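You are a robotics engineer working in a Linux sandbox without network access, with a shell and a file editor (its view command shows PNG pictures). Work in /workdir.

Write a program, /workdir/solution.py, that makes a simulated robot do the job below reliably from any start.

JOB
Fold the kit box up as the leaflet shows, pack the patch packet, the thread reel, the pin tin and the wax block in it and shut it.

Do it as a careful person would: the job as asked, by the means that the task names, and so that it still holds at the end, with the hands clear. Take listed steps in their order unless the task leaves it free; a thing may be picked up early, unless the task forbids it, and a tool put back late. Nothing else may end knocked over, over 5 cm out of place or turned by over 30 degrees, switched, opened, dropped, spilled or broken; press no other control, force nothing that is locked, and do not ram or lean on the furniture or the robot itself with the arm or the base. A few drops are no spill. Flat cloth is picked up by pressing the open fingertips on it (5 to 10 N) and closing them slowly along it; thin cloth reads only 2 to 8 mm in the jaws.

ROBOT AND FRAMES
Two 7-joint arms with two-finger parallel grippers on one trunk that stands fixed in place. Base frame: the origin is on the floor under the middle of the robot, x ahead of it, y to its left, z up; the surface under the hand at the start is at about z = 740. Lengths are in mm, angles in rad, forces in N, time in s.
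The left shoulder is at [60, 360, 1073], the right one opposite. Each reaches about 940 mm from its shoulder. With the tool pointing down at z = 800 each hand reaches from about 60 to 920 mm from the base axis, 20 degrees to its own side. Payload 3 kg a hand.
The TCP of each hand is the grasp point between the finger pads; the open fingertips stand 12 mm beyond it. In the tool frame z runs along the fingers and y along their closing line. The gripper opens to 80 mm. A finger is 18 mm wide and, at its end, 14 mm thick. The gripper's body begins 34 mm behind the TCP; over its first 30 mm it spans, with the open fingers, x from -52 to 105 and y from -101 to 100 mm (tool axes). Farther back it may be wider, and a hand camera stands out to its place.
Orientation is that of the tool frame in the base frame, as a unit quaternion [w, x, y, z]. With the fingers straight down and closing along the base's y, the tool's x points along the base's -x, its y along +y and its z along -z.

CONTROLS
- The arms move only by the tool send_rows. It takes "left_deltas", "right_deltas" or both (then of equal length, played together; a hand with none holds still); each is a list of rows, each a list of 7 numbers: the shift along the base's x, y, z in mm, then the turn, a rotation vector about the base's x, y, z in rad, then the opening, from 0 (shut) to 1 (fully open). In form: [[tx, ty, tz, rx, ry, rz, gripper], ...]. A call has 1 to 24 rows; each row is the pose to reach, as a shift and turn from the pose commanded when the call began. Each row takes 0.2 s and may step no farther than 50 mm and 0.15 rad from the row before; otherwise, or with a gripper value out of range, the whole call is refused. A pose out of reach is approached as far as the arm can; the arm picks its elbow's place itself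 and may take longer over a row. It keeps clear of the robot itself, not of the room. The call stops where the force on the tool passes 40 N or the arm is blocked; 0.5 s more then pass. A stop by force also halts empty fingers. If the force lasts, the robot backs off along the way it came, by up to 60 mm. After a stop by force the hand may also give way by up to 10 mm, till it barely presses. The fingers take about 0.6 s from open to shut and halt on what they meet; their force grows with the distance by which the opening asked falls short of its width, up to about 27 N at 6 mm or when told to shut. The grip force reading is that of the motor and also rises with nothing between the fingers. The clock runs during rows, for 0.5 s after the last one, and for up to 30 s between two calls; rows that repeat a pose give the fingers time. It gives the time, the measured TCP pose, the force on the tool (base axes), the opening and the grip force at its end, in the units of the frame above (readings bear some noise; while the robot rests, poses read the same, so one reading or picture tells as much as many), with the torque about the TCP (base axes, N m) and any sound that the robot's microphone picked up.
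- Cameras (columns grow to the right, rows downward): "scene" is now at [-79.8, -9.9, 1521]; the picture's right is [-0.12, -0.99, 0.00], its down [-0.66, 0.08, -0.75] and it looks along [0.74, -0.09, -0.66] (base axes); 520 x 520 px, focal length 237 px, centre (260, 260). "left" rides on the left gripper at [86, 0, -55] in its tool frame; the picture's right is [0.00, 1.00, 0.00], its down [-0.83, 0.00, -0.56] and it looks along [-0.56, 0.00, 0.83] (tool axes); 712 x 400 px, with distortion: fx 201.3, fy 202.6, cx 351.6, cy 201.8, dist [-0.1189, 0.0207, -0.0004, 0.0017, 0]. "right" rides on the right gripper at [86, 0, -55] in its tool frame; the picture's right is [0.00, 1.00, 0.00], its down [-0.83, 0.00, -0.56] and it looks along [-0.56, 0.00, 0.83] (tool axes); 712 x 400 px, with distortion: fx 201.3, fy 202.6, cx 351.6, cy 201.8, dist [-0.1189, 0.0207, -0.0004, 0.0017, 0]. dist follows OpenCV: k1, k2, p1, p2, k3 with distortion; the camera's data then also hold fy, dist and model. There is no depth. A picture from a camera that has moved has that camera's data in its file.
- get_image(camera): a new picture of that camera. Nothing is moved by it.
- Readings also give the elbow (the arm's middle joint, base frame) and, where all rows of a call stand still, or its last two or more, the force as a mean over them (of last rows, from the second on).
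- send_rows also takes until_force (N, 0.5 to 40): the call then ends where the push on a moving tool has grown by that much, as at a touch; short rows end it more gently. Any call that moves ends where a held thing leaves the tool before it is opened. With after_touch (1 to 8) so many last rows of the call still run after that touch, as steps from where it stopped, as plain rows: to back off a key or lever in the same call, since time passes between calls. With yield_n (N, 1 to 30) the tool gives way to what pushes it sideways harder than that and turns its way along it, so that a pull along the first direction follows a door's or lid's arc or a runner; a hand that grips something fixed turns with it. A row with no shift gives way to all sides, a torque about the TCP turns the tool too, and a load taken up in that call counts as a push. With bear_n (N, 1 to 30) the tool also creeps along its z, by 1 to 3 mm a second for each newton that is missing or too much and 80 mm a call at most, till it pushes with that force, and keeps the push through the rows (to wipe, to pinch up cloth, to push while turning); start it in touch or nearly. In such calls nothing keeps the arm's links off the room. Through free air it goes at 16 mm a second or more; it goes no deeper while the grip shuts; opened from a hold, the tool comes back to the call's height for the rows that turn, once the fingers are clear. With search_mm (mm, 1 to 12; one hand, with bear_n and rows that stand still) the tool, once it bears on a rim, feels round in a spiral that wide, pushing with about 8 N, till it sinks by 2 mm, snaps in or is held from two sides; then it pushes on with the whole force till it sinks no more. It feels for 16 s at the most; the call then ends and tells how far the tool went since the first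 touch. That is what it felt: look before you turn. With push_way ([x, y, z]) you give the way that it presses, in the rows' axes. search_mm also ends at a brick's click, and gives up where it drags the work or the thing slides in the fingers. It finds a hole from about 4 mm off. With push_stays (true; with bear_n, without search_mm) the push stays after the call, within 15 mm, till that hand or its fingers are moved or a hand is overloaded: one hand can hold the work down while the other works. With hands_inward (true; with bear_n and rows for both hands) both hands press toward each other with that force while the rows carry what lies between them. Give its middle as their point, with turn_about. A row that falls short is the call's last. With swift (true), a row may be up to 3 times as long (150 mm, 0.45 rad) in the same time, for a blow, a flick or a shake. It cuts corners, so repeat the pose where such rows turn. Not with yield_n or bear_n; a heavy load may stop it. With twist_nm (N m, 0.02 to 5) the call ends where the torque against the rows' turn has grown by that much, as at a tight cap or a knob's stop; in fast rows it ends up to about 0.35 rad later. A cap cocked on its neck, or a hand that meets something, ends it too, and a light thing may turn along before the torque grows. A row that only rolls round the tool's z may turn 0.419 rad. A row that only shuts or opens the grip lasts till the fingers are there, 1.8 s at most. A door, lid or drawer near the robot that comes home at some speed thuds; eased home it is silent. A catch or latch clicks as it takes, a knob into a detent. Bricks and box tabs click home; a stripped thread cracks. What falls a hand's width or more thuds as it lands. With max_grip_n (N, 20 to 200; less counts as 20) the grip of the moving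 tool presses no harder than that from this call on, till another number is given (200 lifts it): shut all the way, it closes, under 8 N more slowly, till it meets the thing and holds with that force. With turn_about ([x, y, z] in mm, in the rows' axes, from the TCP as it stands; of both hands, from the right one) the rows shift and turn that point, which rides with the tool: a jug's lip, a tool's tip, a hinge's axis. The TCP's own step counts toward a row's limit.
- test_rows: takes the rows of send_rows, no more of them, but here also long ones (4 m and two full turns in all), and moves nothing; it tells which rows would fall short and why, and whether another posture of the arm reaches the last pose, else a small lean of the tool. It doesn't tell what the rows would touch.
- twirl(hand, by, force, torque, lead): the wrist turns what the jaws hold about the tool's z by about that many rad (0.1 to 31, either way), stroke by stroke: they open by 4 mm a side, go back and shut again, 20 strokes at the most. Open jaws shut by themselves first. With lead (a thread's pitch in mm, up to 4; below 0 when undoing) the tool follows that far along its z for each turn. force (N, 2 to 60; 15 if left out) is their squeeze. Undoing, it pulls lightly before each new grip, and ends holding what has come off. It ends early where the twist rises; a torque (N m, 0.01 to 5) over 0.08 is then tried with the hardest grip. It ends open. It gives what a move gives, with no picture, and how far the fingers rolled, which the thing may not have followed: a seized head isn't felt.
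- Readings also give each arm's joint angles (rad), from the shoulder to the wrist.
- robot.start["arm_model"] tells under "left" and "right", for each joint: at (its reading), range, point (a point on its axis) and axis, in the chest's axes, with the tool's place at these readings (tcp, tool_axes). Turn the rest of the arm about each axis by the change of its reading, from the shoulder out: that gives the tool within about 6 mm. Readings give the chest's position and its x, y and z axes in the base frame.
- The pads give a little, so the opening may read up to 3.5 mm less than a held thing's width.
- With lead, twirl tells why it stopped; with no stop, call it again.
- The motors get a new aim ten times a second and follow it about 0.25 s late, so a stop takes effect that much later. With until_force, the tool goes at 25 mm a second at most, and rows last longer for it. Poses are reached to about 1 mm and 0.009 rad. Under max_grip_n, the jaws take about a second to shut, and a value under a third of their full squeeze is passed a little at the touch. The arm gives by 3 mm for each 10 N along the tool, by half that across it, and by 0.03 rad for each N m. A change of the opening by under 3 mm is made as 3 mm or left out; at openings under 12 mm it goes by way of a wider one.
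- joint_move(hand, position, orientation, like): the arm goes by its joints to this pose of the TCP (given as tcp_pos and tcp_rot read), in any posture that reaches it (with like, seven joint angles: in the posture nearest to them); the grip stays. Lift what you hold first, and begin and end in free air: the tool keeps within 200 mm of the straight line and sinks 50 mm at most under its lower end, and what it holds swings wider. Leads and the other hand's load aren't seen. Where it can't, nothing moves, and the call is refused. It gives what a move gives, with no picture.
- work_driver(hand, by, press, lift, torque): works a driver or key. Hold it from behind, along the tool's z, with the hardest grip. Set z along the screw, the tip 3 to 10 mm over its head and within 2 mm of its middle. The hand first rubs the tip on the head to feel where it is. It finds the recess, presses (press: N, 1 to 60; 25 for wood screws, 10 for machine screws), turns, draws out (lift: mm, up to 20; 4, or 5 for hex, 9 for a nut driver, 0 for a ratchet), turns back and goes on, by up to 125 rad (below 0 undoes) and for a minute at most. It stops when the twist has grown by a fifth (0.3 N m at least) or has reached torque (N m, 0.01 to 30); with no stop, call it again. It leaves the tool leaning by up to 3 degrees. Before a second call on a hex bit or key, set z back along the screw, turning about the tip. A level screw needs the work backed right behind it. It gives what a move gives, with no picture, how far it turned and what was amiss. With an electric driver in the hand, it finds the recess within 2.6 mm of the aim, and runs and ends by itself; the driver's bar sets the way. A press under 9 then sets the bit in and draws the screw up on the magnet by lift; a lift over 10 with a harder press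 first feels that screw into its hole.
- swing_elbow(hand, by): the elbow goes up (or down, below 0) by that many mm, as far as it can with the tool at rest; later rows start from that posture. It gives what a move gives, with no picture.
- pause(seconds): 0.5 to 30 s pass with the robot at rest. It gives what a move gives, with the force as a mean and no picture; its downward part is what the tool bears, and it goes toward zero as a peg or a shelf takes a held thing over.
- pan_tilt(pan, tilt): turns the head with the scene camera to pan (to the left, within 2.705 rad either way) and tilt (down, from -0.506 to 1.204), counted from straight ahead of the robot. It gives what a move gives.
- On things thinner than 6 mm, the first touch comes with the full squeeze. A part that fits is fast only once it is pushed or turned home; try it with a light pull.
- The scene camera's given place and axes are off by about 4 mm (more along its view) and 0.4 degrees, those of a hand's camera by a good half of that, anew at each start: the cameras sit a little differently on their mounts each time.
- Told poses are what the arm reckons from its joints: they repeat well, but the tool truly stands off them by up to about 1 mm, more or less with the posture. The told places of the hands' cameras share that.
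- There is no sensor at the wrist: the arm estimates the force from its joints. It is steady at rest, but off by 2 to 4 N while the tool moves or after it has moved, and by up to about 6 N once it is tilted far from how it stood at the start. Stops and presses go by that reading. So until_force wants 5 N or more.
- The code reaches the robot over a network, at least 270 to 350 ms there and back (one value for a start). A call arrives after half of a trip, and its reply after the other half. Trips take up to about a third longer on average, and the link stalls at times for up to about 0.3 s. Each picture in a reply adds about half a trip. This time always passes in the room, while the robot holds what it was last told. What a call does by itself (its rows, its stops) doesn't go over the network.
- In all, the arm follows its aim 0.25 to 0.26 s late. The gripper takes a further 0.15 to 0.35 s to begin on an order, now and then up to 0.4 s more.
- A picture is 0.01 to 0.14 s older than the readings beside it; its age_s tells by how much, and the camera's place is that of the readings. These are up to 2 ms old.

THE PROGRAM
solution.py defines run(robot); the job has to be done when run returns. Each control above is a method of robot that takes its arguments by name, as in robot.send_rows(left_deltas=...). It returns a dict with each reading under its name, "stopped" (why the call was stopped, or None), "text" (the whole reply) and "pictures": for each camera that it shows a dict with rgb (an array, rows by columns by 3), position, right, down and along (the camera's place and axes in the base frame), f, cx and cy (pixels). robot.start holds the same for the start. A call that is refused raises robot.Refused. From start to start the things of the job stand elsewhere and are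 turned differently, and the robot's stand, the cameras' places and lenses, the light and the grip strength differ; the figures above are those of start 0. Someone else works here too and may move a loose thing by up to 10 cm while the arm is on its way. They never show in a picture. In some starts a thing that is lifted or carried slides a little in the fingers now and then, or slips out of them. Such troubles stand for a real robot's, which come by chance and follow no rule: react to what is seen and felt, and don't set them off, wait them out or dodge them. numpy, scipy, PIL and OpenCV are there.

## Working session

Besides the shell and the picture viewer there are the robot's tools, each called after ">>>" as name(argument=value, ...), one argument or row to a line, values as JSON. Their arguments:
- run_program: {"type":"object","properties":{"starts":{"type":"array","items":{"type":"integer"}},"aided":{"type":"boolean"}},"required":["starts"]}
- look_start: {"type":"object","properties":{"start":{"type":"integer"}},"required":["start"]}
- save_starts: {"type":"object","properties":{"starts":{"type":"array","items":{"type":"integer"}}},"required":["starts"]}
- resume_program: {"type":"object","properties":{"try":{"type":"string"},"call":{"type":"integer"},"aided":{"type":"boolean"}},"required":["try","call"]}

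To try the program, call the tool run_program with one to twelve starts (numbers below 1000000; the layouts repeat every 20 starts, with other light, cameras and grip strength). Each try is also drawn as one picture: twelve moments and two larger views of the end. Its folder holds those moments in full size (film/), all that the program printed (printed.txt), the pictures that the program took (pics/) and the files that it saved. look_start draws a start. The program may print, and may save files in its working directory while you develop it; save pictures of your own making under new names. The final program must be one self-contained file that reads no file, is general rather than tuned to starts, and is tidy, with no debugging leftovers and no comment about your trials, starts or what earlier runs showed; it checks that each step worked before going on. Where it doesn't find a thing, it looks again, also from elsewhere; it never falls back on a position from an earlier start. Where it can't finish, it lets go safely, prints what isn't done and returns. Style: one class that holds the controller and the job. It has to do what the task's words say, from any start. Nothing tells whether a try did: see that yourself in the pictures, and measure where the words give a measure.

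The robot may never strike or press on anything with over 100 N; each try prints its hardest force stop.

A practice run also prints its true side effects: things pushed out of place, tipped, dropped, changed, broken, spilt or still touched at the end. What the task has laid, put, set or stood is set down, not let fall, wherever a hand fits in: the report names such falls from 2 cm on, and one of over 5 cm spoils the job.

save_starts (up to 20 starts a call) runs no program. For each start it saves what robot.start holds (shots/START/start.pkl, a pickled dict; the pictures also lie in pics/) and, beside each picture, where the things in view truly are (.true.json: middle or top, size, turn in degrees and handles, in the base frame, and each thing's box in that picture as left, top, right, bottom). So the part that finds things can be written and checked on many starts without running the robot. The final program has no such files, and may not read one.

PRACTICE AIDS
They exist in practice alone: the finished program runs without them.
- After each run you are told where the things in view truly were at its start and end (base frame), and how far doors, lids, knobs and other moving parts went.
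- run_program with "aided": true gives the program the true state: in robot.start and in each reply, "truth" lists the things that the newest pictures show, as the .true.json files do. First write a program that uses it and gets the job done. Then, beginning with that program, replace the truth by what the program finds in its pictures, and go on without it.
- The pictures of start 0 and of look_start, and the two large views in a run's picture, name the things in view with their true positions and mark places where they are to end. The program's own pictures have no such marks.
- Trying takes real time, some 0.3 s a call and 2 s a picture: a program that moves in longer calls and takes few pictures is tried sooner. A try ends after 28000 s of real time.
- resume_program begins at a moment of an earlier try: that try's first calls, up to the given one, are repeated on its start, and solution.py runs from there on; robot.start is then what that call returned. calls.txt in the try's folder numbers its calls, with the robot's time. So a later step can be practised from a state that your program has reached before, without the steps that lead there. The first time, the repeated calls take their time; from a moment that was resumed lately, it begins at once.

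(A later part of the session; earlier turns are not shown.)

```bash
cd /workdir && sed -n 420,830p main.py
```

```text
        """Bring a hand over its spot (x, y, azimuth), pin the box with the other and look at it."""
        other = OTHER[hand]
        for _ in range(3):
            self.rise(hand)
            self.travel(other, self.aside(other, self.aim[other]))
            over = self.at(hand, *spot[:2], 130, spot[2])
            self.travel(hand, over)
            if self.elbow_out(hand) < 22:
                self.stand_by(hand, over)
                self.fly(hand, [over])
            before = self.box
            self.look(hand)
            if np.abs(self.box - before).max() < 15:
                before = self.box
                self.pin(other, *pin)
                self.look(hand)
                if np.abs(self.box - before).max() < 8:
                    return
        raise RuntimeError('the box does not lie still')

    # ---- Seeing ----

    def picture(self, camera):
        return self.robot.get_image(camera=camera)['pictures'][camera]

    def view(self, camera):
        """A new picture, undistorted, as maps of how well each pixel fits each colour (1 at best)."""
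        picture = self.picture(camera)
        focal, size = (355, (780, 780)) if camera == 'scene' else (300, (1100, 620))
        given = np.array([[picture['f'], 0, picture['cx'] - 0.5],
                          [0, picture.get('fy', picture['f']), picture['cy'] - 0.5], [0, 0, 1]])
        lens = np.array([[focal, 0, size[0] / 2], [0, focal, size[1] / 2], [0, 0, 1]])
        maps = cv2.initUndistortRectifyMap(given, np.array(picture.get('dist', np.zeros(5)), float), None,
                                           lens, size, cv2.CV_32FC1)
        rgb = cv2.GaussianBlur(np.asarray(picture['rgb'], np.float32), (0, 0), 0.6)
        rgb = cv2.remap(rgb, *maps, cv2.INTER_LINEAR, borderValue=(-1e6,) * 3)
        view = self.mounted(dict(lens=lens, seen=(rgb[..., 0] >= 0).astype(np.uint8), told=(
            np.array(picture['position']), np.array([picture['right'], picture['down'], picture['along']]))),
            self.mount[camera])
        view['seen'] &= 1 - self.outline(view, self.hands_in_view(camera), grow=4)
        r, g, b = np.log(np.maximum(rgb, 0) + 4).transpose(2, 0, 1)
        colour = np.dstack([r - g, g - b, g])
        if camera not in self.card_colour:
            self.card_colour[camera] = self.card_sample(view, colour)
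        red, yellow, light = (colour - self.card_colour[camera].astype(np.float32)).transpose(2, 0, 1)
        table = np.minimum(1.7 - np.hypot(red + 0.12, yellow + 0.125) / 0.035, (light + 0.4) / 0.2)
        mat = np.minimum(1.7 - np.hypot(red + 0.235, yellow + 0.335) / 0.05, (0.2 - light) / 0.1)
        fits = {'card': (red + yellow + 0.12) / 0.1,
                'brown': np.minimum((red + 0.01) / 0.08, (0.25 - np.abs(yellow - red + 0.1)) / 0.08),
                'red': np.minimum((red - yellow - 0.35) / 0.25, (red - 0.1) / 0.1),
                'yellow': np.minimum((yellow - 0.27) / 0.2, (yellow - red - 0.15) / 0.15),
                'pale': np.minimum((-0.17 - yellow) / 0.05, (red + yellow + light / 4 + 0.43) / 0.1),
                'dark': (cv2.medianBlur(light, 5) + cv2.GaussianBlur(light, (0, 0), 6) - 2 * light - 0.3) / 0.3,
                'thread': np.min([(-0.3 - light) / 0.2, (red + 0.05) / 0.07, (red - yellow - 0.05) / 0.06,
                                  (0.4 - red + yellow) / 0.1], axis=0),
                'metal': np.minimum((-0.34 - red - yellow) / 0.07, (red + yellow + light / 8 + 0.53) / 0.05),
                'cloth': (-0.42 - red) / 0.1,
                'bare': np.maximum(table, mat)}
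        view.update({name: np.clip(fit, -4, 1) * view['seen'] for name, fit in fits.items()}, light=light)
        return view

    def mounted(self, view, error):
        """The view from a camera that sits off its told place by this shift and turn."""
        position, axes = view['told']
        return {**view, 'position': position + error[:3] @ axes, 'matrix': view['lens'] @ turn(error[3:]) @ axes}

    def hands_in_view(self, camera):
        solids = []
        for hand in (L, R):
            pose = self.measured(hand)
            parts = hand_solids(pose[6])
            if hand == camera:
                parts = [cuboid(-22, 22, -98, 98, -60, -34)] + parts[4:]
            solids += [edge_points(part, 12) @ tool_axes(pose).T + pose[:3] for part in parts]
        return solids

    def card_sample(self, view, colour):
        """The card's colour: read off the box, or before that is found, judged from the table's."""
        if self.box is None:
            table = self.outline(view, [placed(cuboid(350, 900, -400, 300, 0, 0), (0, 0, 0))])
            samples = colour[table & view['seen'] > 0]
            warmth = samples[:, 0] + samples[:, 1]
            low, high = np.percentile(warmth, (5, 95))
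            return np.median(samples[np.abs(warmth - 0.58 * high - 0.42 * low) < 0.08], axis=0) + (0.12, 0.125, -0.22)
        card = self.outline(view, self.box_solids()) & view['seen'] > 0
        if card.sum() < 500:
            raise RuntimeError('the box is not in view')
        return np.median(colour[card], axis=0)

    def project(self, view, points):
        """Pixels of base frame points, and whether they lie in front of the camera."""
        points = (points - view['position']) @ view['matrix'].T
        return points[..., :2] / np.maximum(points[..., 2:], 8), points[..., 2] > 8

    def outline(self, view, solids, grow=0):
        """Mask of the pixels that these convex solids cover."""
        mask = np.zeros(view['seen'].shape, np.uint8)
        for solid in solids:
            pixels, ahead = self.project(view, solid)
            if ahead.sum() > 2:
                cv2.fillConvexPoly(mask, cv2.convexHull(np.round(16 * pixels[ahead]).astype(np.int32)), 1, shift=4)
        return cv2.dilate(mask, np.ones((2 * grow + 1,) * 2, np.uint8)) if grow else mask

    def rim(self, view, solids, outer=True):
        """Points on the rims of convex solids, as blends of their corners, with normals in the picture."""
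        corners = np.vstack(solids)
        pixels, ahead = self.project(view, corners)
        blends, normals, first = [np.zeros((0, len(corners)))], [np.zeros((0, 2))], 0
        for solid in solids:
            own = np.arange(first, first + len(solid))
            first += len(solid)
            if not ahead[own].all():
                continue
            hull = own[cv2.convexHull(pixels[own].astype(np.float32), returnPoints=False)[:, 0]]
            for a, b in zip(hull, np.roll(hull, -1)):
                count, (du, dv) = int(np.linalg.norm(corners[a] - corners[b]) / 3.4), pixels[b] - pixels[a]
                if count and np.hypot(du, dv) > 2:
                    blend = np.zeros((count, len(corners)))
                    blend[:, a] = (np.arange(count) + 0.5) / count
                    blend[:, b] = 1 - blend[:, a]
                    blends.append(blend)
                    normals.append(np.tile(np.array([dv, -du]) / np.hypot(du, dv), (count, 1)))
        blends, normals = np.vstack(blends), np.vstack(normals)
        if not len(blends):
            return blends, normals
        across = self.project(view, blends @ corners)[0][:, None] + normals[:, None] * [[-5], [0], [2.5], [5]]
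        keep = sample(view['seen'], across).min(axis=1) > 0
        if outer:
            keep &= sample(self.outline(view, solids), across[:, 2:]).max(axis=1) == 0
        return blends[keep], normals[keep]

    def edges(self, image, pixels, normals, reach):
        """For each pixel, how far along its normal the image drops most, and by how much."""
        offsets = np.arange(-reach - 2, reach + 2.1, 0.5)
        lines = pixels[:, None] + normals[:, None] * offsets[:, None]
        profile = sum(sample(image, lines + k * normals[:, None, ::-1] * (1, -1)) for k in (-1.5, 0, 1.5)) / 3
        drop, offsets = profile[:, :-6] - profile[:, 6:], offsets[3:-3]
        best = np.clip((np.minimum(drop, 2 + drop / 10) * (1 - 0.4 * (offsets / reach) ** 2)).argmax(axis=1),
                       1, len(offsets) - 2)
        a, b, c = (drop[np.arange(len(best)), best + k] for k in (-1, 0, 1))
        return offsets[best] + np.clip((a - c) / np.minimum(a - 2 * b + c, -1e-6), -2, 2) / 4, b

    def fit(self, model, values, spread, reach=14):
        """Adjust values till the model's rims lie on edges. The model gives (view, colour, solids) triples.

        Returns the values and the share of the rims that has an edge under it.
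        """
        first = np.array(values, float)
        values, share = first.copy(), 0.0
        for reach in np.geomspace(reach, 3, 7):
            rows, misses, hits = [np.diag(1 / np.array(spread, float))], [(first - values) / spread], []
            nudged = [model(values + step) for step in 0.05 * np.eye(len(values))]
            for k, (view, colour, solids) in enumerate(model(values)):
                blends, normals = self.rim(view, solids)
                if not len(blends):
                    continue
                points = blends @ np.vstack(solids)
                pixels = self.project(view, points)[0]
                zoom = np.maximum(1, 230 / np.linalg.norm(points - view['position'], axis=1, keepdims=True))
                offsets, drops = self.edges(view[colour], pixels, normals * zoom, reach)
                slopes = [((self.project(parts[k][0], blends @ np.vstack(parts[k][2]))[0] - pixels)
                           * normals / zoom).sum(1) for parts in nudged]
                weights = 0.5 * np.clip(drops, 0, 1) / np.sqrt(1 + (3 * offsets / reach) ** 2)
                rows.append(np.array(slopes).T / 0.05 * weights[:, None])
                misses.append(offsets * weights)
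                hits += list((np.abs(offsets) < 2) & (drops > 0.5))
            values += np.linalg.lstsq(np.vstack(rows), np.concatenate(misses), rcond=None)[0]
            share = np.sum(hits) / max(len(hits), 16)
        return values, share

    def best_cover(self, view, solids, place, span):
        """The place, within this span of the given one, where the solids cover most card."""
        card = np.maximum(view['card'], -1)

        def cover(place):
            mask = self.outline(view, [placed(solid, place) for solid in solids])
            return cv2.mean(card, mask)[0] * cv2.countNonZero(mask)

        for steps in ((30, 30, 10), (10, 10, 3)):
            x, y, yaw = (step * np.arange(-(half // step), half // step + 1) for half, step in zip(span, steps))
            place = max(place + np.array(np.meshgrid(x, y, yaw)).reshape(3, -1).T, key=cover)
            span = (20, 20, 6)
        return place

    def top_view(self, view, colour, area, height, cell):
        """A colour's map over the area (x0, x1, y0, y1) at this height; rows go along y."""
        x, y = np.meshgrid(np.arange(*area[:2], cell), np.arange(*area[2:], cell))
        pixels, ahead = self.project(view, np.dstack([x, y, np.full(x.shape, TABLE + height)]))
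        return np.maximum(sample(view[colour], pixels), -1) * ahead

    def search(self, view, looks, area, yaws, cell):
        """The place in the area where a thing's top matches best, and how well (1 at best)."""
        corners = np.vstack(sum(looks.values(), []))
        maps = {colour: self.top_view(view, colour, area, corners[:, 2].max(), cell) for colour in looks}
        rim = round(10 / cell)
        half = int(np.hypot(corners[:, 0], corners[:, 1]).max() / cell) + rim + 1
        best = (None, -9)
        for yaw in yaws:
            matches = []
            for colour, solids in looks.items():
                inner = np.zeros((2 * half + 1,) * 2, np.uint8)
                for solid in solids:
                    pixels = np.round(placed(solid, (0, 0, yaw))[:, :2] / cell + half).astype(np.int32)
                    cv2.fillConvexPoly(inner, cv2.convexHull(pixels), 1)
                outer = cv2.dilate(inner, np.ones((2 * rim + 1,) * 2, np.uint8)) - inner
                matches.append(cv2.filter2D(maps[colour], -1, (inner / inner.sum() - outer / outer.sum()) / 2,
                                            borderType=cv2.BORDER_CONSTANT))
            match = (np.min(matches, axis=0) + np.mean(matches, axis=0)) / 2
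            row, column = np.unravel_index(match.argmax(), match.shape)
            if match.max() > best[1]:
                best = (np.array([area[0] + column * cell, area[2] + row * cell, yaw], float), match.max())
        return best

    # ---- Seeing the box ----

    def panels(self, **angles):
        """The panels in the box frame, folded as far as is known."""
        fold = {**self.fold, **angles}
        frames, solids = {}, []
        for name, (parent, point, axis, outline) in PANELS.items():
            rotation, shift = frames.get(parent, (np.eye(3), np.array([0, 0, MID])))
            if parent:
                bend, point = turn(np.array([*axis, 0]) * fold[name]), np.array([*point, 0])
                rotation, shift = rotation @ bend, shift + rotation @ (point - bend @ point)
            frames[name] = rotation, shift
            solids.append(prism(outline, -1.2, 1.2) @ rotation.T + shift)
        return solids

    def box_solids(self, place=None, **angles):
        return [placed(panel, self.box if place is None else place) for panel in self.panels(**angles)]

    def fit_box(self, view, place, least=0.58, reach=20):
        """Fit the box's place, with some play in its raised panels; tells whether that share of its rims fits."""
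        raised = [name for name in PANELS if self.fold[name]]

        def model(values):
            return [(view, 'card', self.box_solids(values[:3], **dict(zip(raised, values[3:]))))]

        values, share = self.fit(model, [*place, *map(self.fold.get, raised)], [10, 10, 4] + [0.8] * len(raised), reach)
        if share > least:
            self.box = values[:3]
        return share > least

    def find_box_in(self, view):
        """Find the box anew; unless it is clearly where it was, search round about."""
        if not self.fit_box(view, self.box, 0.8):
            found = self.best_cover(view, self.panels(), self.box, (120, 120, 30))
            if not (self.fit_box(view, found, 0.8) or self.fit_box(view, self.box) or self.fit_box(view, found)):
                raise RuntimeError('the box is not seen clearly')
        return view

    def look(self, hand):
        """Find the box with a hand's camera, if need be from higher up."""
        view = self.view(hand)
        try:
            return self.find_box_in(view)
        except RuntimeError:
            pose = self.aim[hand]
            self.move({hand: [self.changed(pose, rise=90)]})
            view = self.view(hand)
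            self.fly(hand, [pose])
            return self.find_box_in(view)

    def angle(self, view, panel, low, high):
        """The angle within these bounds at which the panel's edges show best and have card inside them."""
        still = self.box_solids(**{panel: low - 1})

        def showing(angle):
            total = 0.0
            for solid, before in zip(self.box_solids(**{panel: angle}), still):
                blends, normals = self.rim(view, [solid], outer=False) if np.any(solid != before) else ([], [])
                if len(blends):
                    across = self.project(view, blends @ solid)[0][:, None] + normals[:, None] * [[-4], [-1.5], [1.5]]
                    face, inner, outer = sample(view['card'], across).T
                    light = np.clip(np.diff(sample(view['light'], across))[:, 1] / 0.2, -1, 1)
                    edge = np.unique(normals, axis=0, return_inverse=True)[1].ravel()
                    total += np.sum(np.clip(inner - outer, 0, 1) - (face < 0)) + np.abs(np.bincount(edge, light)).sum()
            return total

        best = max(np.arange(low, high + 1.0), key=showing)
        self.fold[panel] = max((best - 0.5, best, best + 0.5), key=showing)
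        return self.fold[panel]

    def check(self, camera, panel, scan, good):
        """Look whether a panel has come to stand at a good angle."""
        view = self.view(camera)
        self.angle(view, panel, *scan)
        self.fit_box(view, self.box)
        angle = self.angle(view, panel, *scan)
        if not good[0] <= angle <= good[1]:
            raise RuntimeError(f'the {panel} stands at {angle:.0f} degrees')

    def find_box(self):
        """Find the flat box with the head's camera."""
        for hand in (L, R):
            self.rest(hand)
        self.box = None
        self.card_colour.clear()
        view = self.view('scene')
        place, _ = self.search(view, {'card': self.panels()}, (200, 1000, -640, 400), range(0, 360, 4), 6)
        if not self.fit_box(view, place, reach=8):
            self.robot.pan_tilt(pan=float(np.arctan2(place[1], place[0])), tilt=0.9)
            raise RuntimeError('the box is not seen')

    def calibrate(self, hand):
        """Find how a hand's camera sits on its mount, from views of the box from three sides."""
        self.rest(OTHER[hand])
        shoulder = np.array(SHOULDER[hand][:2])
        reach = self.box[:2] - shoulder
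        spot = shoulder + reach * min(1, 660 / np.linalg.norm(reach))
        views = []
        for azimuth in self.wrist_middle(hand, spot) + np.sign(WRIST_MIDDLE[hand]) * np.array([-90, 0, 90]):
            self.travel(hand, self.at(hand, 0, 0, 150, azimuth, place=(*spot, 0)))
            views.append(self.view(hand))
        panels = self.panels()

        def model(values):
            solids = [placed(panel, values[6:]) for panel in panels]
            return [(self.mounted(view, values[:6]), 'card', solids) for view in views]

        values, share = self.fit(model, [*self.mount[hand], *self.box], (4, 4, 4, 0.4, 0.4, 0.4, 20, 20, 5), 24)
        if share < 0.68:
            self.find_box()
            raise RuntimeError('the views of the box do not agree')
        self.mount[hand], self.box = values[:6], values[6:]

    # ---- Seeing the things ----

    def without(self, view, solids, colours, value=-1):
        """The view with these solids painted over in the colours' maps."""
        hidden = self.outline(view, solids, grow=2) > 0
        return {**view, **{colour: np.where(hidden, np.float32(value), view[colour]) for colour in colours}}

    def leaflet_solids(self):
        return [] if self.leaflet is None else [placed(LEAFLET_STAND, self.leaflet)]

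    def find_leaflet(self, views):
        views = [self.without(view, self.box_solids(), ['card'], 0) for view in views]
        place = self.best_cover(views[-1], LEAFLET_FIGURES, np.array([820, -200, 0]), (120, 270, 0))
        place, share = self.fit(lambda place: [(view, 'card', [placed(figure, place) for figure in LEAFLET_FIGURES])
                                               for view in views], place, (10, 10, 2), 9)
        self.leaflet = place if share > 0.35 else None

    def fit_thing(self, view, lie, place):
        height = self.ground(place)
        return self.fit(lambda place: [(view, colour, [placed(solid, place, height) for solid in solids])
                                       for colour, solids in lie.looks.items()], place, (8, 8, 15), 9)

    def seat(self, view, name, grip):
        """How far a thing's underside seems to hang below the upright left fingers, and whether it is level."""
        pose = self.measured(L)
        tip = pose[:3] + tool_axes(pose) @ TIP

        def model(values):
            place = (*(tip[:2] + values[0] * way(pose[3])), pose[3] - grip.azimuth)
            return [(view, colour, [placed(solid, place, tip[2] - TABLE - values[1]) for solid in solids])
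                    for colour, solids in self.lie[name].looks.items()]

        values, share = self.fit(model, (0, grip.gap), (1, 12), 24)
        return values[1], share > 0.23

    def perched(self, points, perch):
        """Points of a thing, in the base frame, if it is at this X, Y, Z, slope and yaw in the box frame."""
        return placed(points @ (turn([-perch[3], 0, 0]) @ turn([0, 0, perch[4]])).T + perch[:3], self.box)

    def find_perch(self, name):
        """Look whether a thing sits on the front wall or leans on it; returns how, or None."""
        lie, x, views = self.lie[name], SLOTS[name][0], []
        for y, azimuth in ((-10, 270), (-90, 0), (-150, 270)):
            self.travel(L, self.at(L, x, y, 170, azimuth, 80))
            views.append(self.view(L))

        def model(perch):
            return [(view, colour, [self.perched(solid, perch) for solid in solids])
                    for view in views for colour, solids in lie.looks.items()]

        def fitted(y, z, slope):
            perch, share = self.fit(model, (x, y - EAR_Y, z, slope, 270 - lie.grips[0][0]), (8, 12, 12, 12, 8), 24)
            filled = [cv2.mean(np.uint8(view[colour] > 0), self.outline(view, solids))[0]
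                      for view, colour, solids in model(perch)]
            return share + np.mean(filled), perch

        length = np.ptp(lie.solid[:, 0])
        guesses = [(0, WALL + 2 * MID, 0)] + [(y + np.sign(y) * length / 2, MID, 0) for y in range(-50, 51, 20)]
        for side, slope in itertools.product((1, -1), (24, 28, 33, 40, 52, 66, 82)):
            out = FRONT_THICKNESS / 2 + (min(length, WALL / sin(slope)) - length / 2) * cos(slope)
            guesses.append((side * out, MID + length / 2 * sin(slope), side * slope))
        sure, perch = max((fitted(*guess) for guess in guesses), key=lambda result: result[0])
        least = 0.85 if lie is PACKET else 1.3      # the packet hardly stands out from the card
        return perch if sure > least and self.perched(lie.solid, perch)[:, 2].max() > TABLE + 53 else None

    def sighting(self, views, name, lie, area):
        """How surely a thing that lies so is seen within the area (0 if it is not), and where."""
        fallen = lie is not THINGS[name][0]
        others = [placed(self.lie[other].solid, place) for other, place in self.but(name).items()
                  if fallen or self.lie[other].looks.keys() & lie.looks.keys()]
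        found = []
        for view in views:
            view = self.without(view, others + self.leaflet_solids(), lie.looks)
            place, match = self.search(view, lie.looks, area, range(0, lie.symmetry, 12), 3)
            if (match > 0.43 and self.on_table(place)) if fallen else match > 0.36:
                found.append((place, match, view))
        if not found:
            return 0, None
        place, match, view = max(found, key=lambda result: result[1])
        place, share = max((self.fit_thing(view, lie, place + (0, 0, yaw)) for yaw in (0, -20, 20)),
                           key=lambda result: result[1])
        return (match + share - 0.2 * fallen) * (share > 0.4), place

    def find_thing(self, views, name, area):
        """Look for a thing within the area; notes its place and lie, and tells whether it was seen."""
```

```bash
cd /workdir && sed -n 830,1200p main.py
```

```text
        """Look for a thing within the area; notes its place and lie, and tells whether it was seen."""
        lies = THINGS[name] if name in self.upset else [self.lie[name]]
        sure, place, lie = max(((*self.sighting(views, name, lie, area), lie) for lie in lies),
                               key=lambda result: result[0])
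        if sure:
            self.things[name], self.lie[name] = place, lie
        return bool(sure)

    def room(self, points):
        """How far the bare table goes on round all these points."""
        return sample(self.bare, (points[None, :, :2] - BENCH[::2]) / 5).min()

    def on_table(self, place):
        return self.room(place[None]) > 10 or np.hypot(*(place - self.box)[:2]) < 220

    def in_box(self, place):
        return bool(np.all(np.abs(local((*place[:2], 0), self.box)[:2]) < (80, 70)))

    def ground(self, place):
        return 2 * MID if self.in_box(place) else 0

    def survey(self, names):
        """Find the leaflet, the room on the table and these things with the left hand's camera."""
        self.rest(R)
        views, missing = [], list(names)
        for name in names:
            self.things.pop(name, None)
        for place in ((470, 170, 180), (640, 170, 180), (560, -20, 160), (560, 330, 200), (560, 120, 90)):
            self.rise(L, 160)
            self.fly(L, [self.at(L, 0, 0, 290, 0, place=place)])
            views.append(self.view(L))
            if len(views) >= 2:
                if self.leaflet is None:
                    self.find_leaflet(views)
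                self.map_table(views)
                missing = [name for name in missing if not self.find_thing(views, name, BENCH)]
                if not missing:
                    return
        self.upset.update(missing)
        raise RuntimeError(f'the {missing[0]} is not seen')

    def map_table(self, views):
        """Note where the table is bare and where cloth lies on it."""
        bare, cloth = (np.max([cv2.medianBlur(self.top_view(view, colour, BENCH, height, 5), 5) for view in views], 0)
                       for colour, height in (('bare', 0), ('cloth', 30)))
        bare = cv2.morphologyEx((bare > 0).astype(np.uint8), cv2.MORPH_CLOSE, np.ones((15, 15), np.uint8))
        self.bare = 5 * cv2.distanceTransform(np.pad(bare[1:-1, 1:-1], 1), cv2.DIST_L2, 3)
        rows, columns = np.nonzero(cv2.morphologyEx((cloth > 0).astype(np.uint8), cv2.MORPH_OPEN,
                                                    np.ones((8, 8), np.uint8))[::2, ::2])
        self.clutter = np.array([(BENCH[0] + 10 * x, BENCH[2] + 10 * y, TABLE + z)
                                 for y, x in zip(rows, columns) for z in (20, 60)]).reshape(-1, 3)

    # ---- Handling the things ----

    def obstacles(self, name, things, leaflet=True):
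        """Points on all that the hand must keep off when it handles this thing."""
        solids = self.box_solids() + [placed(self.lie[other].solid, place)
                                      for other, place in things.items() if other != name]
        points = [edge_points(solid) for solid in solids] + [self.clutter]
        for wedge in self.leaflet_solids() if leaflet else []:
            points += [edge_points(wedge, 8), np.linspace(np.linspace(wedge[0], wedge[3], 25),
                                                          np.linspace(wedge[4], wedge[7], 25), 30).reshape(-1, 3)]
        points = np.vstack(points)
        return points[points[:, 2] > TABLE + MID]

    def clearance(self, pose, points):
        """How near the gripper at this pose, or the gap between its jaws, comes to the points; 25 counts as far."""
        points = (points[np.linalg.norm(points[:, :2] - pose[:2], axis=1) < 260] - pose[:3]) @ tool_axes(pose)
        gaps = [np.linalg.norm(np.maximum(np.maximum(solid.min(0) - points, points - solid.max(0)), 0), axis=1)
                for solid in hand_solids(pose[6]) + [cuboid(-9, 9, -pose[6] / 2, pose[6] / 2, -34, 12)]]
        return np.min(gaps, initial=25)

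    def gripping(self, place, grip, height=0, opening=None):
        """The left hand's pose for a grip on a thing at this place and height."""
        pad = height + grip.gap + (TIP[2] - PAD[2]) * cos(grip.lean) + abs(TIP_CORNER[0] * sin(grip.lean))
        return self.at(L, *grip.shift * way(grip.azimuth), pad, grip.azimuth,
                       grip.width + 2 * grip.play if opening is None else opening,
                       grip.lean * way(grip.azimuth), PAD, place)

    def choose_grip(self, name, upright, things=None, margin=0):
        """The best grip on a thing, or None. An upright one, across its narrow way, fits into the box."""
        things = things or self.things
        place, points, grips = things[name], self.obstacles(name, things), self.lie[name].grips
        gaps = (IN_BOX,) if self.in_box(place) else (2,) if upright else (2, 7)
        plays = (9, 4, 2.5) if self.in_box(place) else (9, 4)
        best = (-np.inf, None)
        for (azimuth, width, off), lean, play, side, gap in itertools.product(
                grips, (0,) if upright else (0, -15, 15, -28, 28, -38, -46), plays, (0, 1), gaps):
            grip = Grip(azimuth, width, lean, play, side * off * int(np.sign(lean)), gap)
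            pose = self.gripping(place, grip, self.ground(place))
            if ((side and not grip.shift) or (upright and width > grips[0][1])
                    or not self.reaches(L, pose, (WRIST_FAR + 10 if upright else WRIST_FARTHEST) - margin)):
                continue
            merit = (play - abs(lean) / 4 - 3 * side - width / 10 - 2 * gap - max(0, self.stretch(L, pose) - WRIST_FAR)
                     - abs(pose[3] - self.wrist_middle(L, pose)) / 40)
            if merit + 25 > best[0]:
                room = self.clearance(pose, points)
                if room > 2 + margin and merit + room > best[0]:
                    best = (merit + room, grip)
        return best[1]

    def pick(self, name, upright):
        """Take a thing with the left hand and lift it a little; returns the grip and the seat in it."""
        for _ in range(4):
            before, lie = self.things[name], self.lie[name]
            grip = self.choose_grip(name, upright)
            if grip is None:
                raise RuntimeError(f'the hand finds no room at the {name}')
            self.rise(L, 130)
            over = self.gripping(before, grip, 90)
            self.fly(L, [self.changed(over, rise=max(0, self.aim[L][2] - over[2]) / 2), over])
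            if not self.find_thing([self.view(L)], name, around(before, 190)):
                self.survey([name])
            place = self.things[name]
            period = self.lie[name].symmetry
            place[2] = before[2] + (place[2] - before[2] + period / 2) % period - period / 2
            if np.abs(place - before).max() > 12 or self.lie[name] is not lie:
                continue
            self.fly(L, [self.gripping(place, grip, 50 if self.in_box(place) else 33)], 25)
            near, share = self.fit_thing(self.view(L), lie, place)
            if share > 0.4 and np.abs(near - place)[:2].max() < 5:
                break
        else:
            raise RuntimeError(f'the {name} does not lie still')
        self.move({L: [self.gripping(place, grip, self.ground(place))]}, 5, until_force=10)
        if self.reply['stopped']:
            raise RuntimeError(f'the fingers meet something at the {name}')
        self.gripped[L] = name
        self.upset.add(name)
        self.set_jaws(L, 0, max_grip_n=20)
        self.check_grip(grip)
        seat = self.seat(self.view(L), name, grip)[0] if upright else None
        self.move({L: [self.gripping(place, grip, CARRY, 0)]}, 5)
        self.check_grip(grip)
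        return grip, seat

    def check_grip(self, grip):
        if not -6 < self.reply['left_width'] - grip.width < 4:
            raise RuntimeError(f'the {self.gripped[L]} is not in the fingers')

    def lower(self, place, grip, floor=0):
        """Lower the held thing till it stands; returns how far above the floor that is."""
        self.check_grip(grip)
        self.move({L: [self.gripping(place, grip, floor, 0)]}, 4, until_force=8)
        self.check_grip(grip)
        return self.aim[L][2] - self.gripping(place, grip, floor)[2]

    def release(self, place, grip):
        self.things[self.gripped[L]] = np.array(place, float)
        self.upset.remove(self.gripped[L])
        self.set_jaws(L, grip.width + 6)
        self.gripped[L] = None
        self.move({L: [self.changed(self.aim[L], rise=55)]}, 12)

    def carry(self, name, grip, place):
        """Carry the held thing to over a place, on a straight or bowed way where it can stay low."""
        start, points = self.things[name], self.obstacles(name, self.things, leaflet=False)
        everything = self.obstacles(name, self.things)
        radius = max(np.hypot(*self.lie[name].solid[:, :2].T).max(), grip.width / 2 + 26) + 20
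        shift, shares = place[:2] - start[:2], np.linspace(0, 1, 21)[:, None]
        across = way(np.degrees(np.arctan2(shift[0], -shift[1]))) * sin(180 * shares)
        routes = []
        for bow in (0, -50, 50, -100, 100, -150, 150):
            poses = np.linspace(self.gripping(start, grip, 0, 0), self.gripping(place, grip, 0, 0), len(shares))
            poses[:, :2] += bow * across
            near = np.linalg.norm(points[:, None, :2] - (start[:2] + shares * shift + bow * across), axis=2) < radius
            heights = maximum_filter1d(np.max(near * (points[:, 2:] - TABLE), axis=0), 3) + CARRY
            poses[:, 2] += heights
            if not bow or all(self.reaches(L, pose) and self.clearance(pose, everything) > 12 for pose in poses[2:-2]):
                routes.append((heights.mean() + abs(bow) / 25, poses))
        self.move({L: list(min(routes, key=lambda route: route[0])[1])}, 25, 5)
        self.check_grip(grip)

    def in_the_way(self, points, margin=14):
        """Whether any of these points lies where the box or the fingers at work on it will go."""
        blank = (-138, 138, -191, 328)
        zones = [(between(self.box, FRONT_STATION, share), blank) for share in np.linspace(0, 1, 14)]
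        zones += [(self.box, (0, 185, -65, 65)), (FRONT_STATION, (-195, 195, -150, 65)),
                  (FRONT_STATION, (-5, 40, -285, 0)), (BACK_STATION, (-130, 130, -130, 390))]
        for place, (x0, x1, y0, y1) in zones:
            x, y, _ = local(points, place).T
            if np.any((x > x0 - margin) & (x < x1 + margin) & (y > y0 - margin) & (y < y1 + margin)):
                return True
        return False

    def parking(self, name, grip):
        """A place near by for the thing, out of the way and easy to take it from."""
        start, points = self.things[name], self.obstacles(name, self.things)
        rim = edge_points(self.lie[name].solid, 15)
        spots = [(x, y) for x in range(380, 781, 20) for y in range(0, 481, 20)]
        spots.sort(key=lambda spot: np.hypot(*(spot - start[:2])))
        free = [other for other in self.unpacked() if other != name and self.choose_grip(other, False, self.but(name))]
        for room, others in ((30, free), (12, free), (12, [])):
            for spot in spots:
                for yaw in start[2] + np.array([0, 30, -30, 60, -60, 90, -90]):
                    place = np.array([*spot, yaw])
                    outline = placed(rim, place)
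                    pose, things = self.gripping(place, grip), {**self.things, name: place}
                    if (self.room(outline) > room and not self.in_the_way(outline, 24)
                            and np.linalg.norm(points[:, None, :2] - outline[::3, :2], axis=2).min() > room + 10
                            and self.reaches(L, pose) and self.clearance(pose, points) > room / 2
                            and self.choose_grip(name, True, things, 6)
                            and all(self.choose_grip(other, False, things) for other in others)):
                        return place
        raise RuntimeError(f'there is no room to put the {name} aside')

    def park(self, name, grip):
        place = self.parking(name, grip)
        self.carry(name, grip, place)
        self.lower(place, grip)
        self.release(place, grip)

    def but(self, name):
        return {other: place for other, place in self.things.items() if other != name}

    def unpacked(self):
        return [name for name in THINGS if name not in self.things or not self.in_box(self.things[name])]

    def put_aside(self, name):
        """Move a thing to a better place; first its neighbour, if that keeps the hand from it."""
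        for other in self.unpacked():
            if (other != name and not self.choose_grip(name, False)
                    and self.choose_grip(name, False, self.but(other)) and self.choose_grip(other, False)):
                self.put_aside(other)
        self.park(name, self.pick(name, upright=False)[0])

    def take_off_wall(self, name, perch):
        """Take a thing that has slipped onto the front wall, level it and lay it on the table."""
        azimuth, width, shift = self.lie[name].grips[0]
        shift *= np.clip(perch[3] / 25, -1, 1)
        middle = self.lie[name].solid.mean(axis=0)
        spot = self.perched(middle + (*shift * way(azimuth), 0), perch)
        place, points = np.array([*spot[:2], self.box[2] + perch[4]]), self.obstacles(name, self.things)

        def taking(lean, off=0, opening=width + 18):
            return self.at(L, 0, 0, spot[2] - TABLE, azimuth, opening, -lean * way(azimuth), (0, 0, 7 + off), place)

        leans = [lean for lean in range(-40, 41, 2) if self.clearance(taking(lean), points) > 1]
        if not leans:
            raise RuntimeError(f'the hand finds no room at the {name}')
        lean = min(leans, key=lambda lean: abs(lean - perch[3]))
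        grip = Grip(azimuth, width, np.clip(perch[3] - lean, -46, 28), 9, shift, middle[2] - 5)
        self.fly(L, [self.changed(taking(lean, 45), 150), taking(lean, 45)], 25)
        self.move({L: [taking(lean)]}, 5, until_force=10)
        self.things[name], self.gripped[L] = place, name
        self.set_jaws(L, 0, max_grip_n=20)
        self.check_grip(grip)
        self.move({L: [taking(lean, 15, 0), self.changed(taking(lean, 15, 0), OVER_WALL + 10)]}, 5)
        self.park(name, grip)

    def clear_table(self):
        """Put aside what lies in the way of the folding."""
        for _ in range(4):
            self.survey(THINGS)
            names = [name for name, place in self.things.items()
                     if self.in_the_way(placed(edge_points(self.lie[name].solid), place))]
            if not names:
                return
            for name in names:
                self.put_aside(name)
        raise RuntimeError(f'the {names[0]} stays in the way')

    def stow(self, name, grip, seat):
        """Carry the held thing over the front wall and set it down in its slot."""
        x, y, last_y = SLOTS[name]

        def slot(y):
            return np.array([*placed((x, y, 0), self.box)[:2], self.box[2] + 270 - grip.azimuth])

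        def over(y, height=OVER_WALL):
            return self.gripping(slot(y), grip, height, 0)

        def take_back(y, trouble):
            back = [] if y == BEFORE_BOX else [over(y, OVER_WALL + 50), over(BEFORE_BOX, OVER_WALL + 50)]
            self.move({L: back + [self.gripping(self.things[name], grip, OVER_WALL, 0)]}, 25, 5)
            raise RuntimeError(f'the {name} {trouble}')

        width, gap = self.reply['left_width'], grip.gap
        self.carry(name, grip, slot(BEFORE_BOX))
        for halt, most in ((BEFORE_BOX, 8), (min(y, 0), 18)):
            self.fly(L, [over(BEFORE_BOX), over(halt)], 25)
            self.check_grip(grip)
            view = self.view(L)
            now, level = self.seat(view, name, grip)
            grip = grip._replace(gap=gap + np.clip(now - seat, 0, 18))
            if not level or now - seat > most or self.reply['left_width'] < width - 2.5:
                take_back(halt, 'has slid in the fingers')
        held = placed(self.lie[name].solid, slot(halt), self.aim[L][2] - TIP[2] - TABLE - grip.gap)
        try:
            self.find_box_in({**view, 'seen': view['seen'] & (1 - self.outline(view, [held], grow=12))})
        except RuntimeError:
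            take_back(halt, 'is not seen over the box')
        self.fly(L, [over(y)], 25)
        floor = max(2 * MID, IN_BOX - grip.gap)
        height = self.lower(slot(y), grip, floor)
        for _ in range(2):
            if height > 9:      # it stands on a wall or on its neighbour
                y += -5 * np.sign(y) if height > 32 else -3
                self.move({L: [self.changed(self.aim[L], rise=6), over(y, floor + height + 6)]}, 4)
                height = self.lower(slot(y), grip, floor)
        if height > 32:
            take_back(y, 'does not go in')
        self.move({L: [over(last_y, floor + height + 0.5)]}, 4, until_force=8)
        self.release(slot(last_y), grip)

    def pack(self, name):
        """Put a thing into its slot; one that lies in the box is moved only if it is off its slot and can be had."""
        self.rest(R)
        self.rise(L, 160)
        self.fly(L, [self.at(L, 0, -120, 290, 0)])
        self.look(L)
        perch = self.find_perch(name) if name in self.upset else None
        if perch is not None:
            self.take_off_wall(name, perch)
        self.survey([other for other in THINGS if other == name or other in self.unpacked()])
        place = self.things[name]
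        grip = self.choose_grip(name, True, margin=0.5 if self.in_box(place) else 2)
        off = np.abs(local((*place[:2], 0), self.box)[:2] - SLOTS[name][::2]).max()
        if self.in_box(place) and (off < 12 or not grip):
            return
        if not grip:
            self.put_aside(name)
        self.stow(name, *self.pick(name, upright=True))
        self.travel(L, self.at(L, 0, 0, 150, 270, 80))
        if not (self.find_thing([self.look(L)], name, around(self.box, 130)) and self.in_box(self.things[name])):
            raise RuntimeError(f'the {name} is not seen in the box')

    # ---- Ways to fold ----

    def lift_edge(self, hand, panel, spot, azimuth, last=54):
        """Break a flat panel's crease in: bear on its cut edge with a finger's back and swing it up."""
        out, crease, length = EDGES[panel]
        other = OTHER[hand]
        pinning = self.aim[other].copy()
        against = np.array([*(turn([0, 0, self.box[2]])[:2, :2] @ out), 0, 0, 0, 0, 0])
        corner = (0, -FINGER * out @ way(azimuth - 90), TIP[2])

        def edge(angle, bite, z=0):
            rise = length * sin(angle)
            return self.at(hand, *(out * (crease + length * cos(angle) - bite) + spot), z + rise,
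                           azimuth, 0, out * min(12, 1.3 * rise), corner)

        # A first stroke leaves the edge a little up, where the finger gets a surer hold of it.
        swing = [(0, bite) for bite in np.arange(-4.5, 3.1, 1.5)] + [
            (1, 5), (2, 8), (3.5, 10), (6, 12), (9, 12), (13, 12), (18, 12), (24, 12), (30, 12), (36, 11),
            (42, 10), (48, 8), (54, 6), (60, 4)]
        self.travel(hand, edge(0, -12, 90), edge(0, -12, 14))
        self.move({hand: [edge(0, -8, 6)]}, 10)
        self.move({hand: [edge(0, -6, z) for z in (4, 2.5, 1.6, 1, 0.5, 0, -0.5, -1, -1.4)]})
        skim = np.clip(self.measured(hand)[2] - TIP[2] - TABLE, -1, 1) + SKIM
        for top in (30, last):
            self.move({hand: [edge(0, -6, skim)] * 2}, 1.5)
            stroke = [(angle, bite) for angle, bite in swing if angle <= top]
            shares = [max(0, bite - 3) / 2 for _, bite in stroke]
            self.move({hand: [edge(angle, bite - share, skim) for (angle, bite), share in zip(stroke, shares)],
                       other: [pinning + against * share for share in shares]}, turn_step=8.4)
            self.move({hand: [edge(top, 0), edge(top, -5), edge(0, -10, length * sin(top))], other: [pinning]}, 12)
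        self.travel(hand, self.at(hand, *(out * (crease + length + 25) + spot), 130, azimuth))
        self.check(hand, panel, (0, 60), (LIFTED, 60))

    def push_over(self, hand, panel, spot, azimuth, top, seconds=0, lean=(0, 0), face=FINGER):
        """Fold a raised panel far past upright, since it springs back by nearly half."""
        out, crease, length = EDGES[panel]
        radius = length - 8.5

        def finger(distance, z, share=0):
            return self.at(hand, *(out * (crease + distance + face) + spot), z, azimuth, 0, np.multiply(lean, share))

        def pushing(angle, off=0):
            share = np.clip(angle / 60 - 1, 0, 1)
            if angle <= 90:
```

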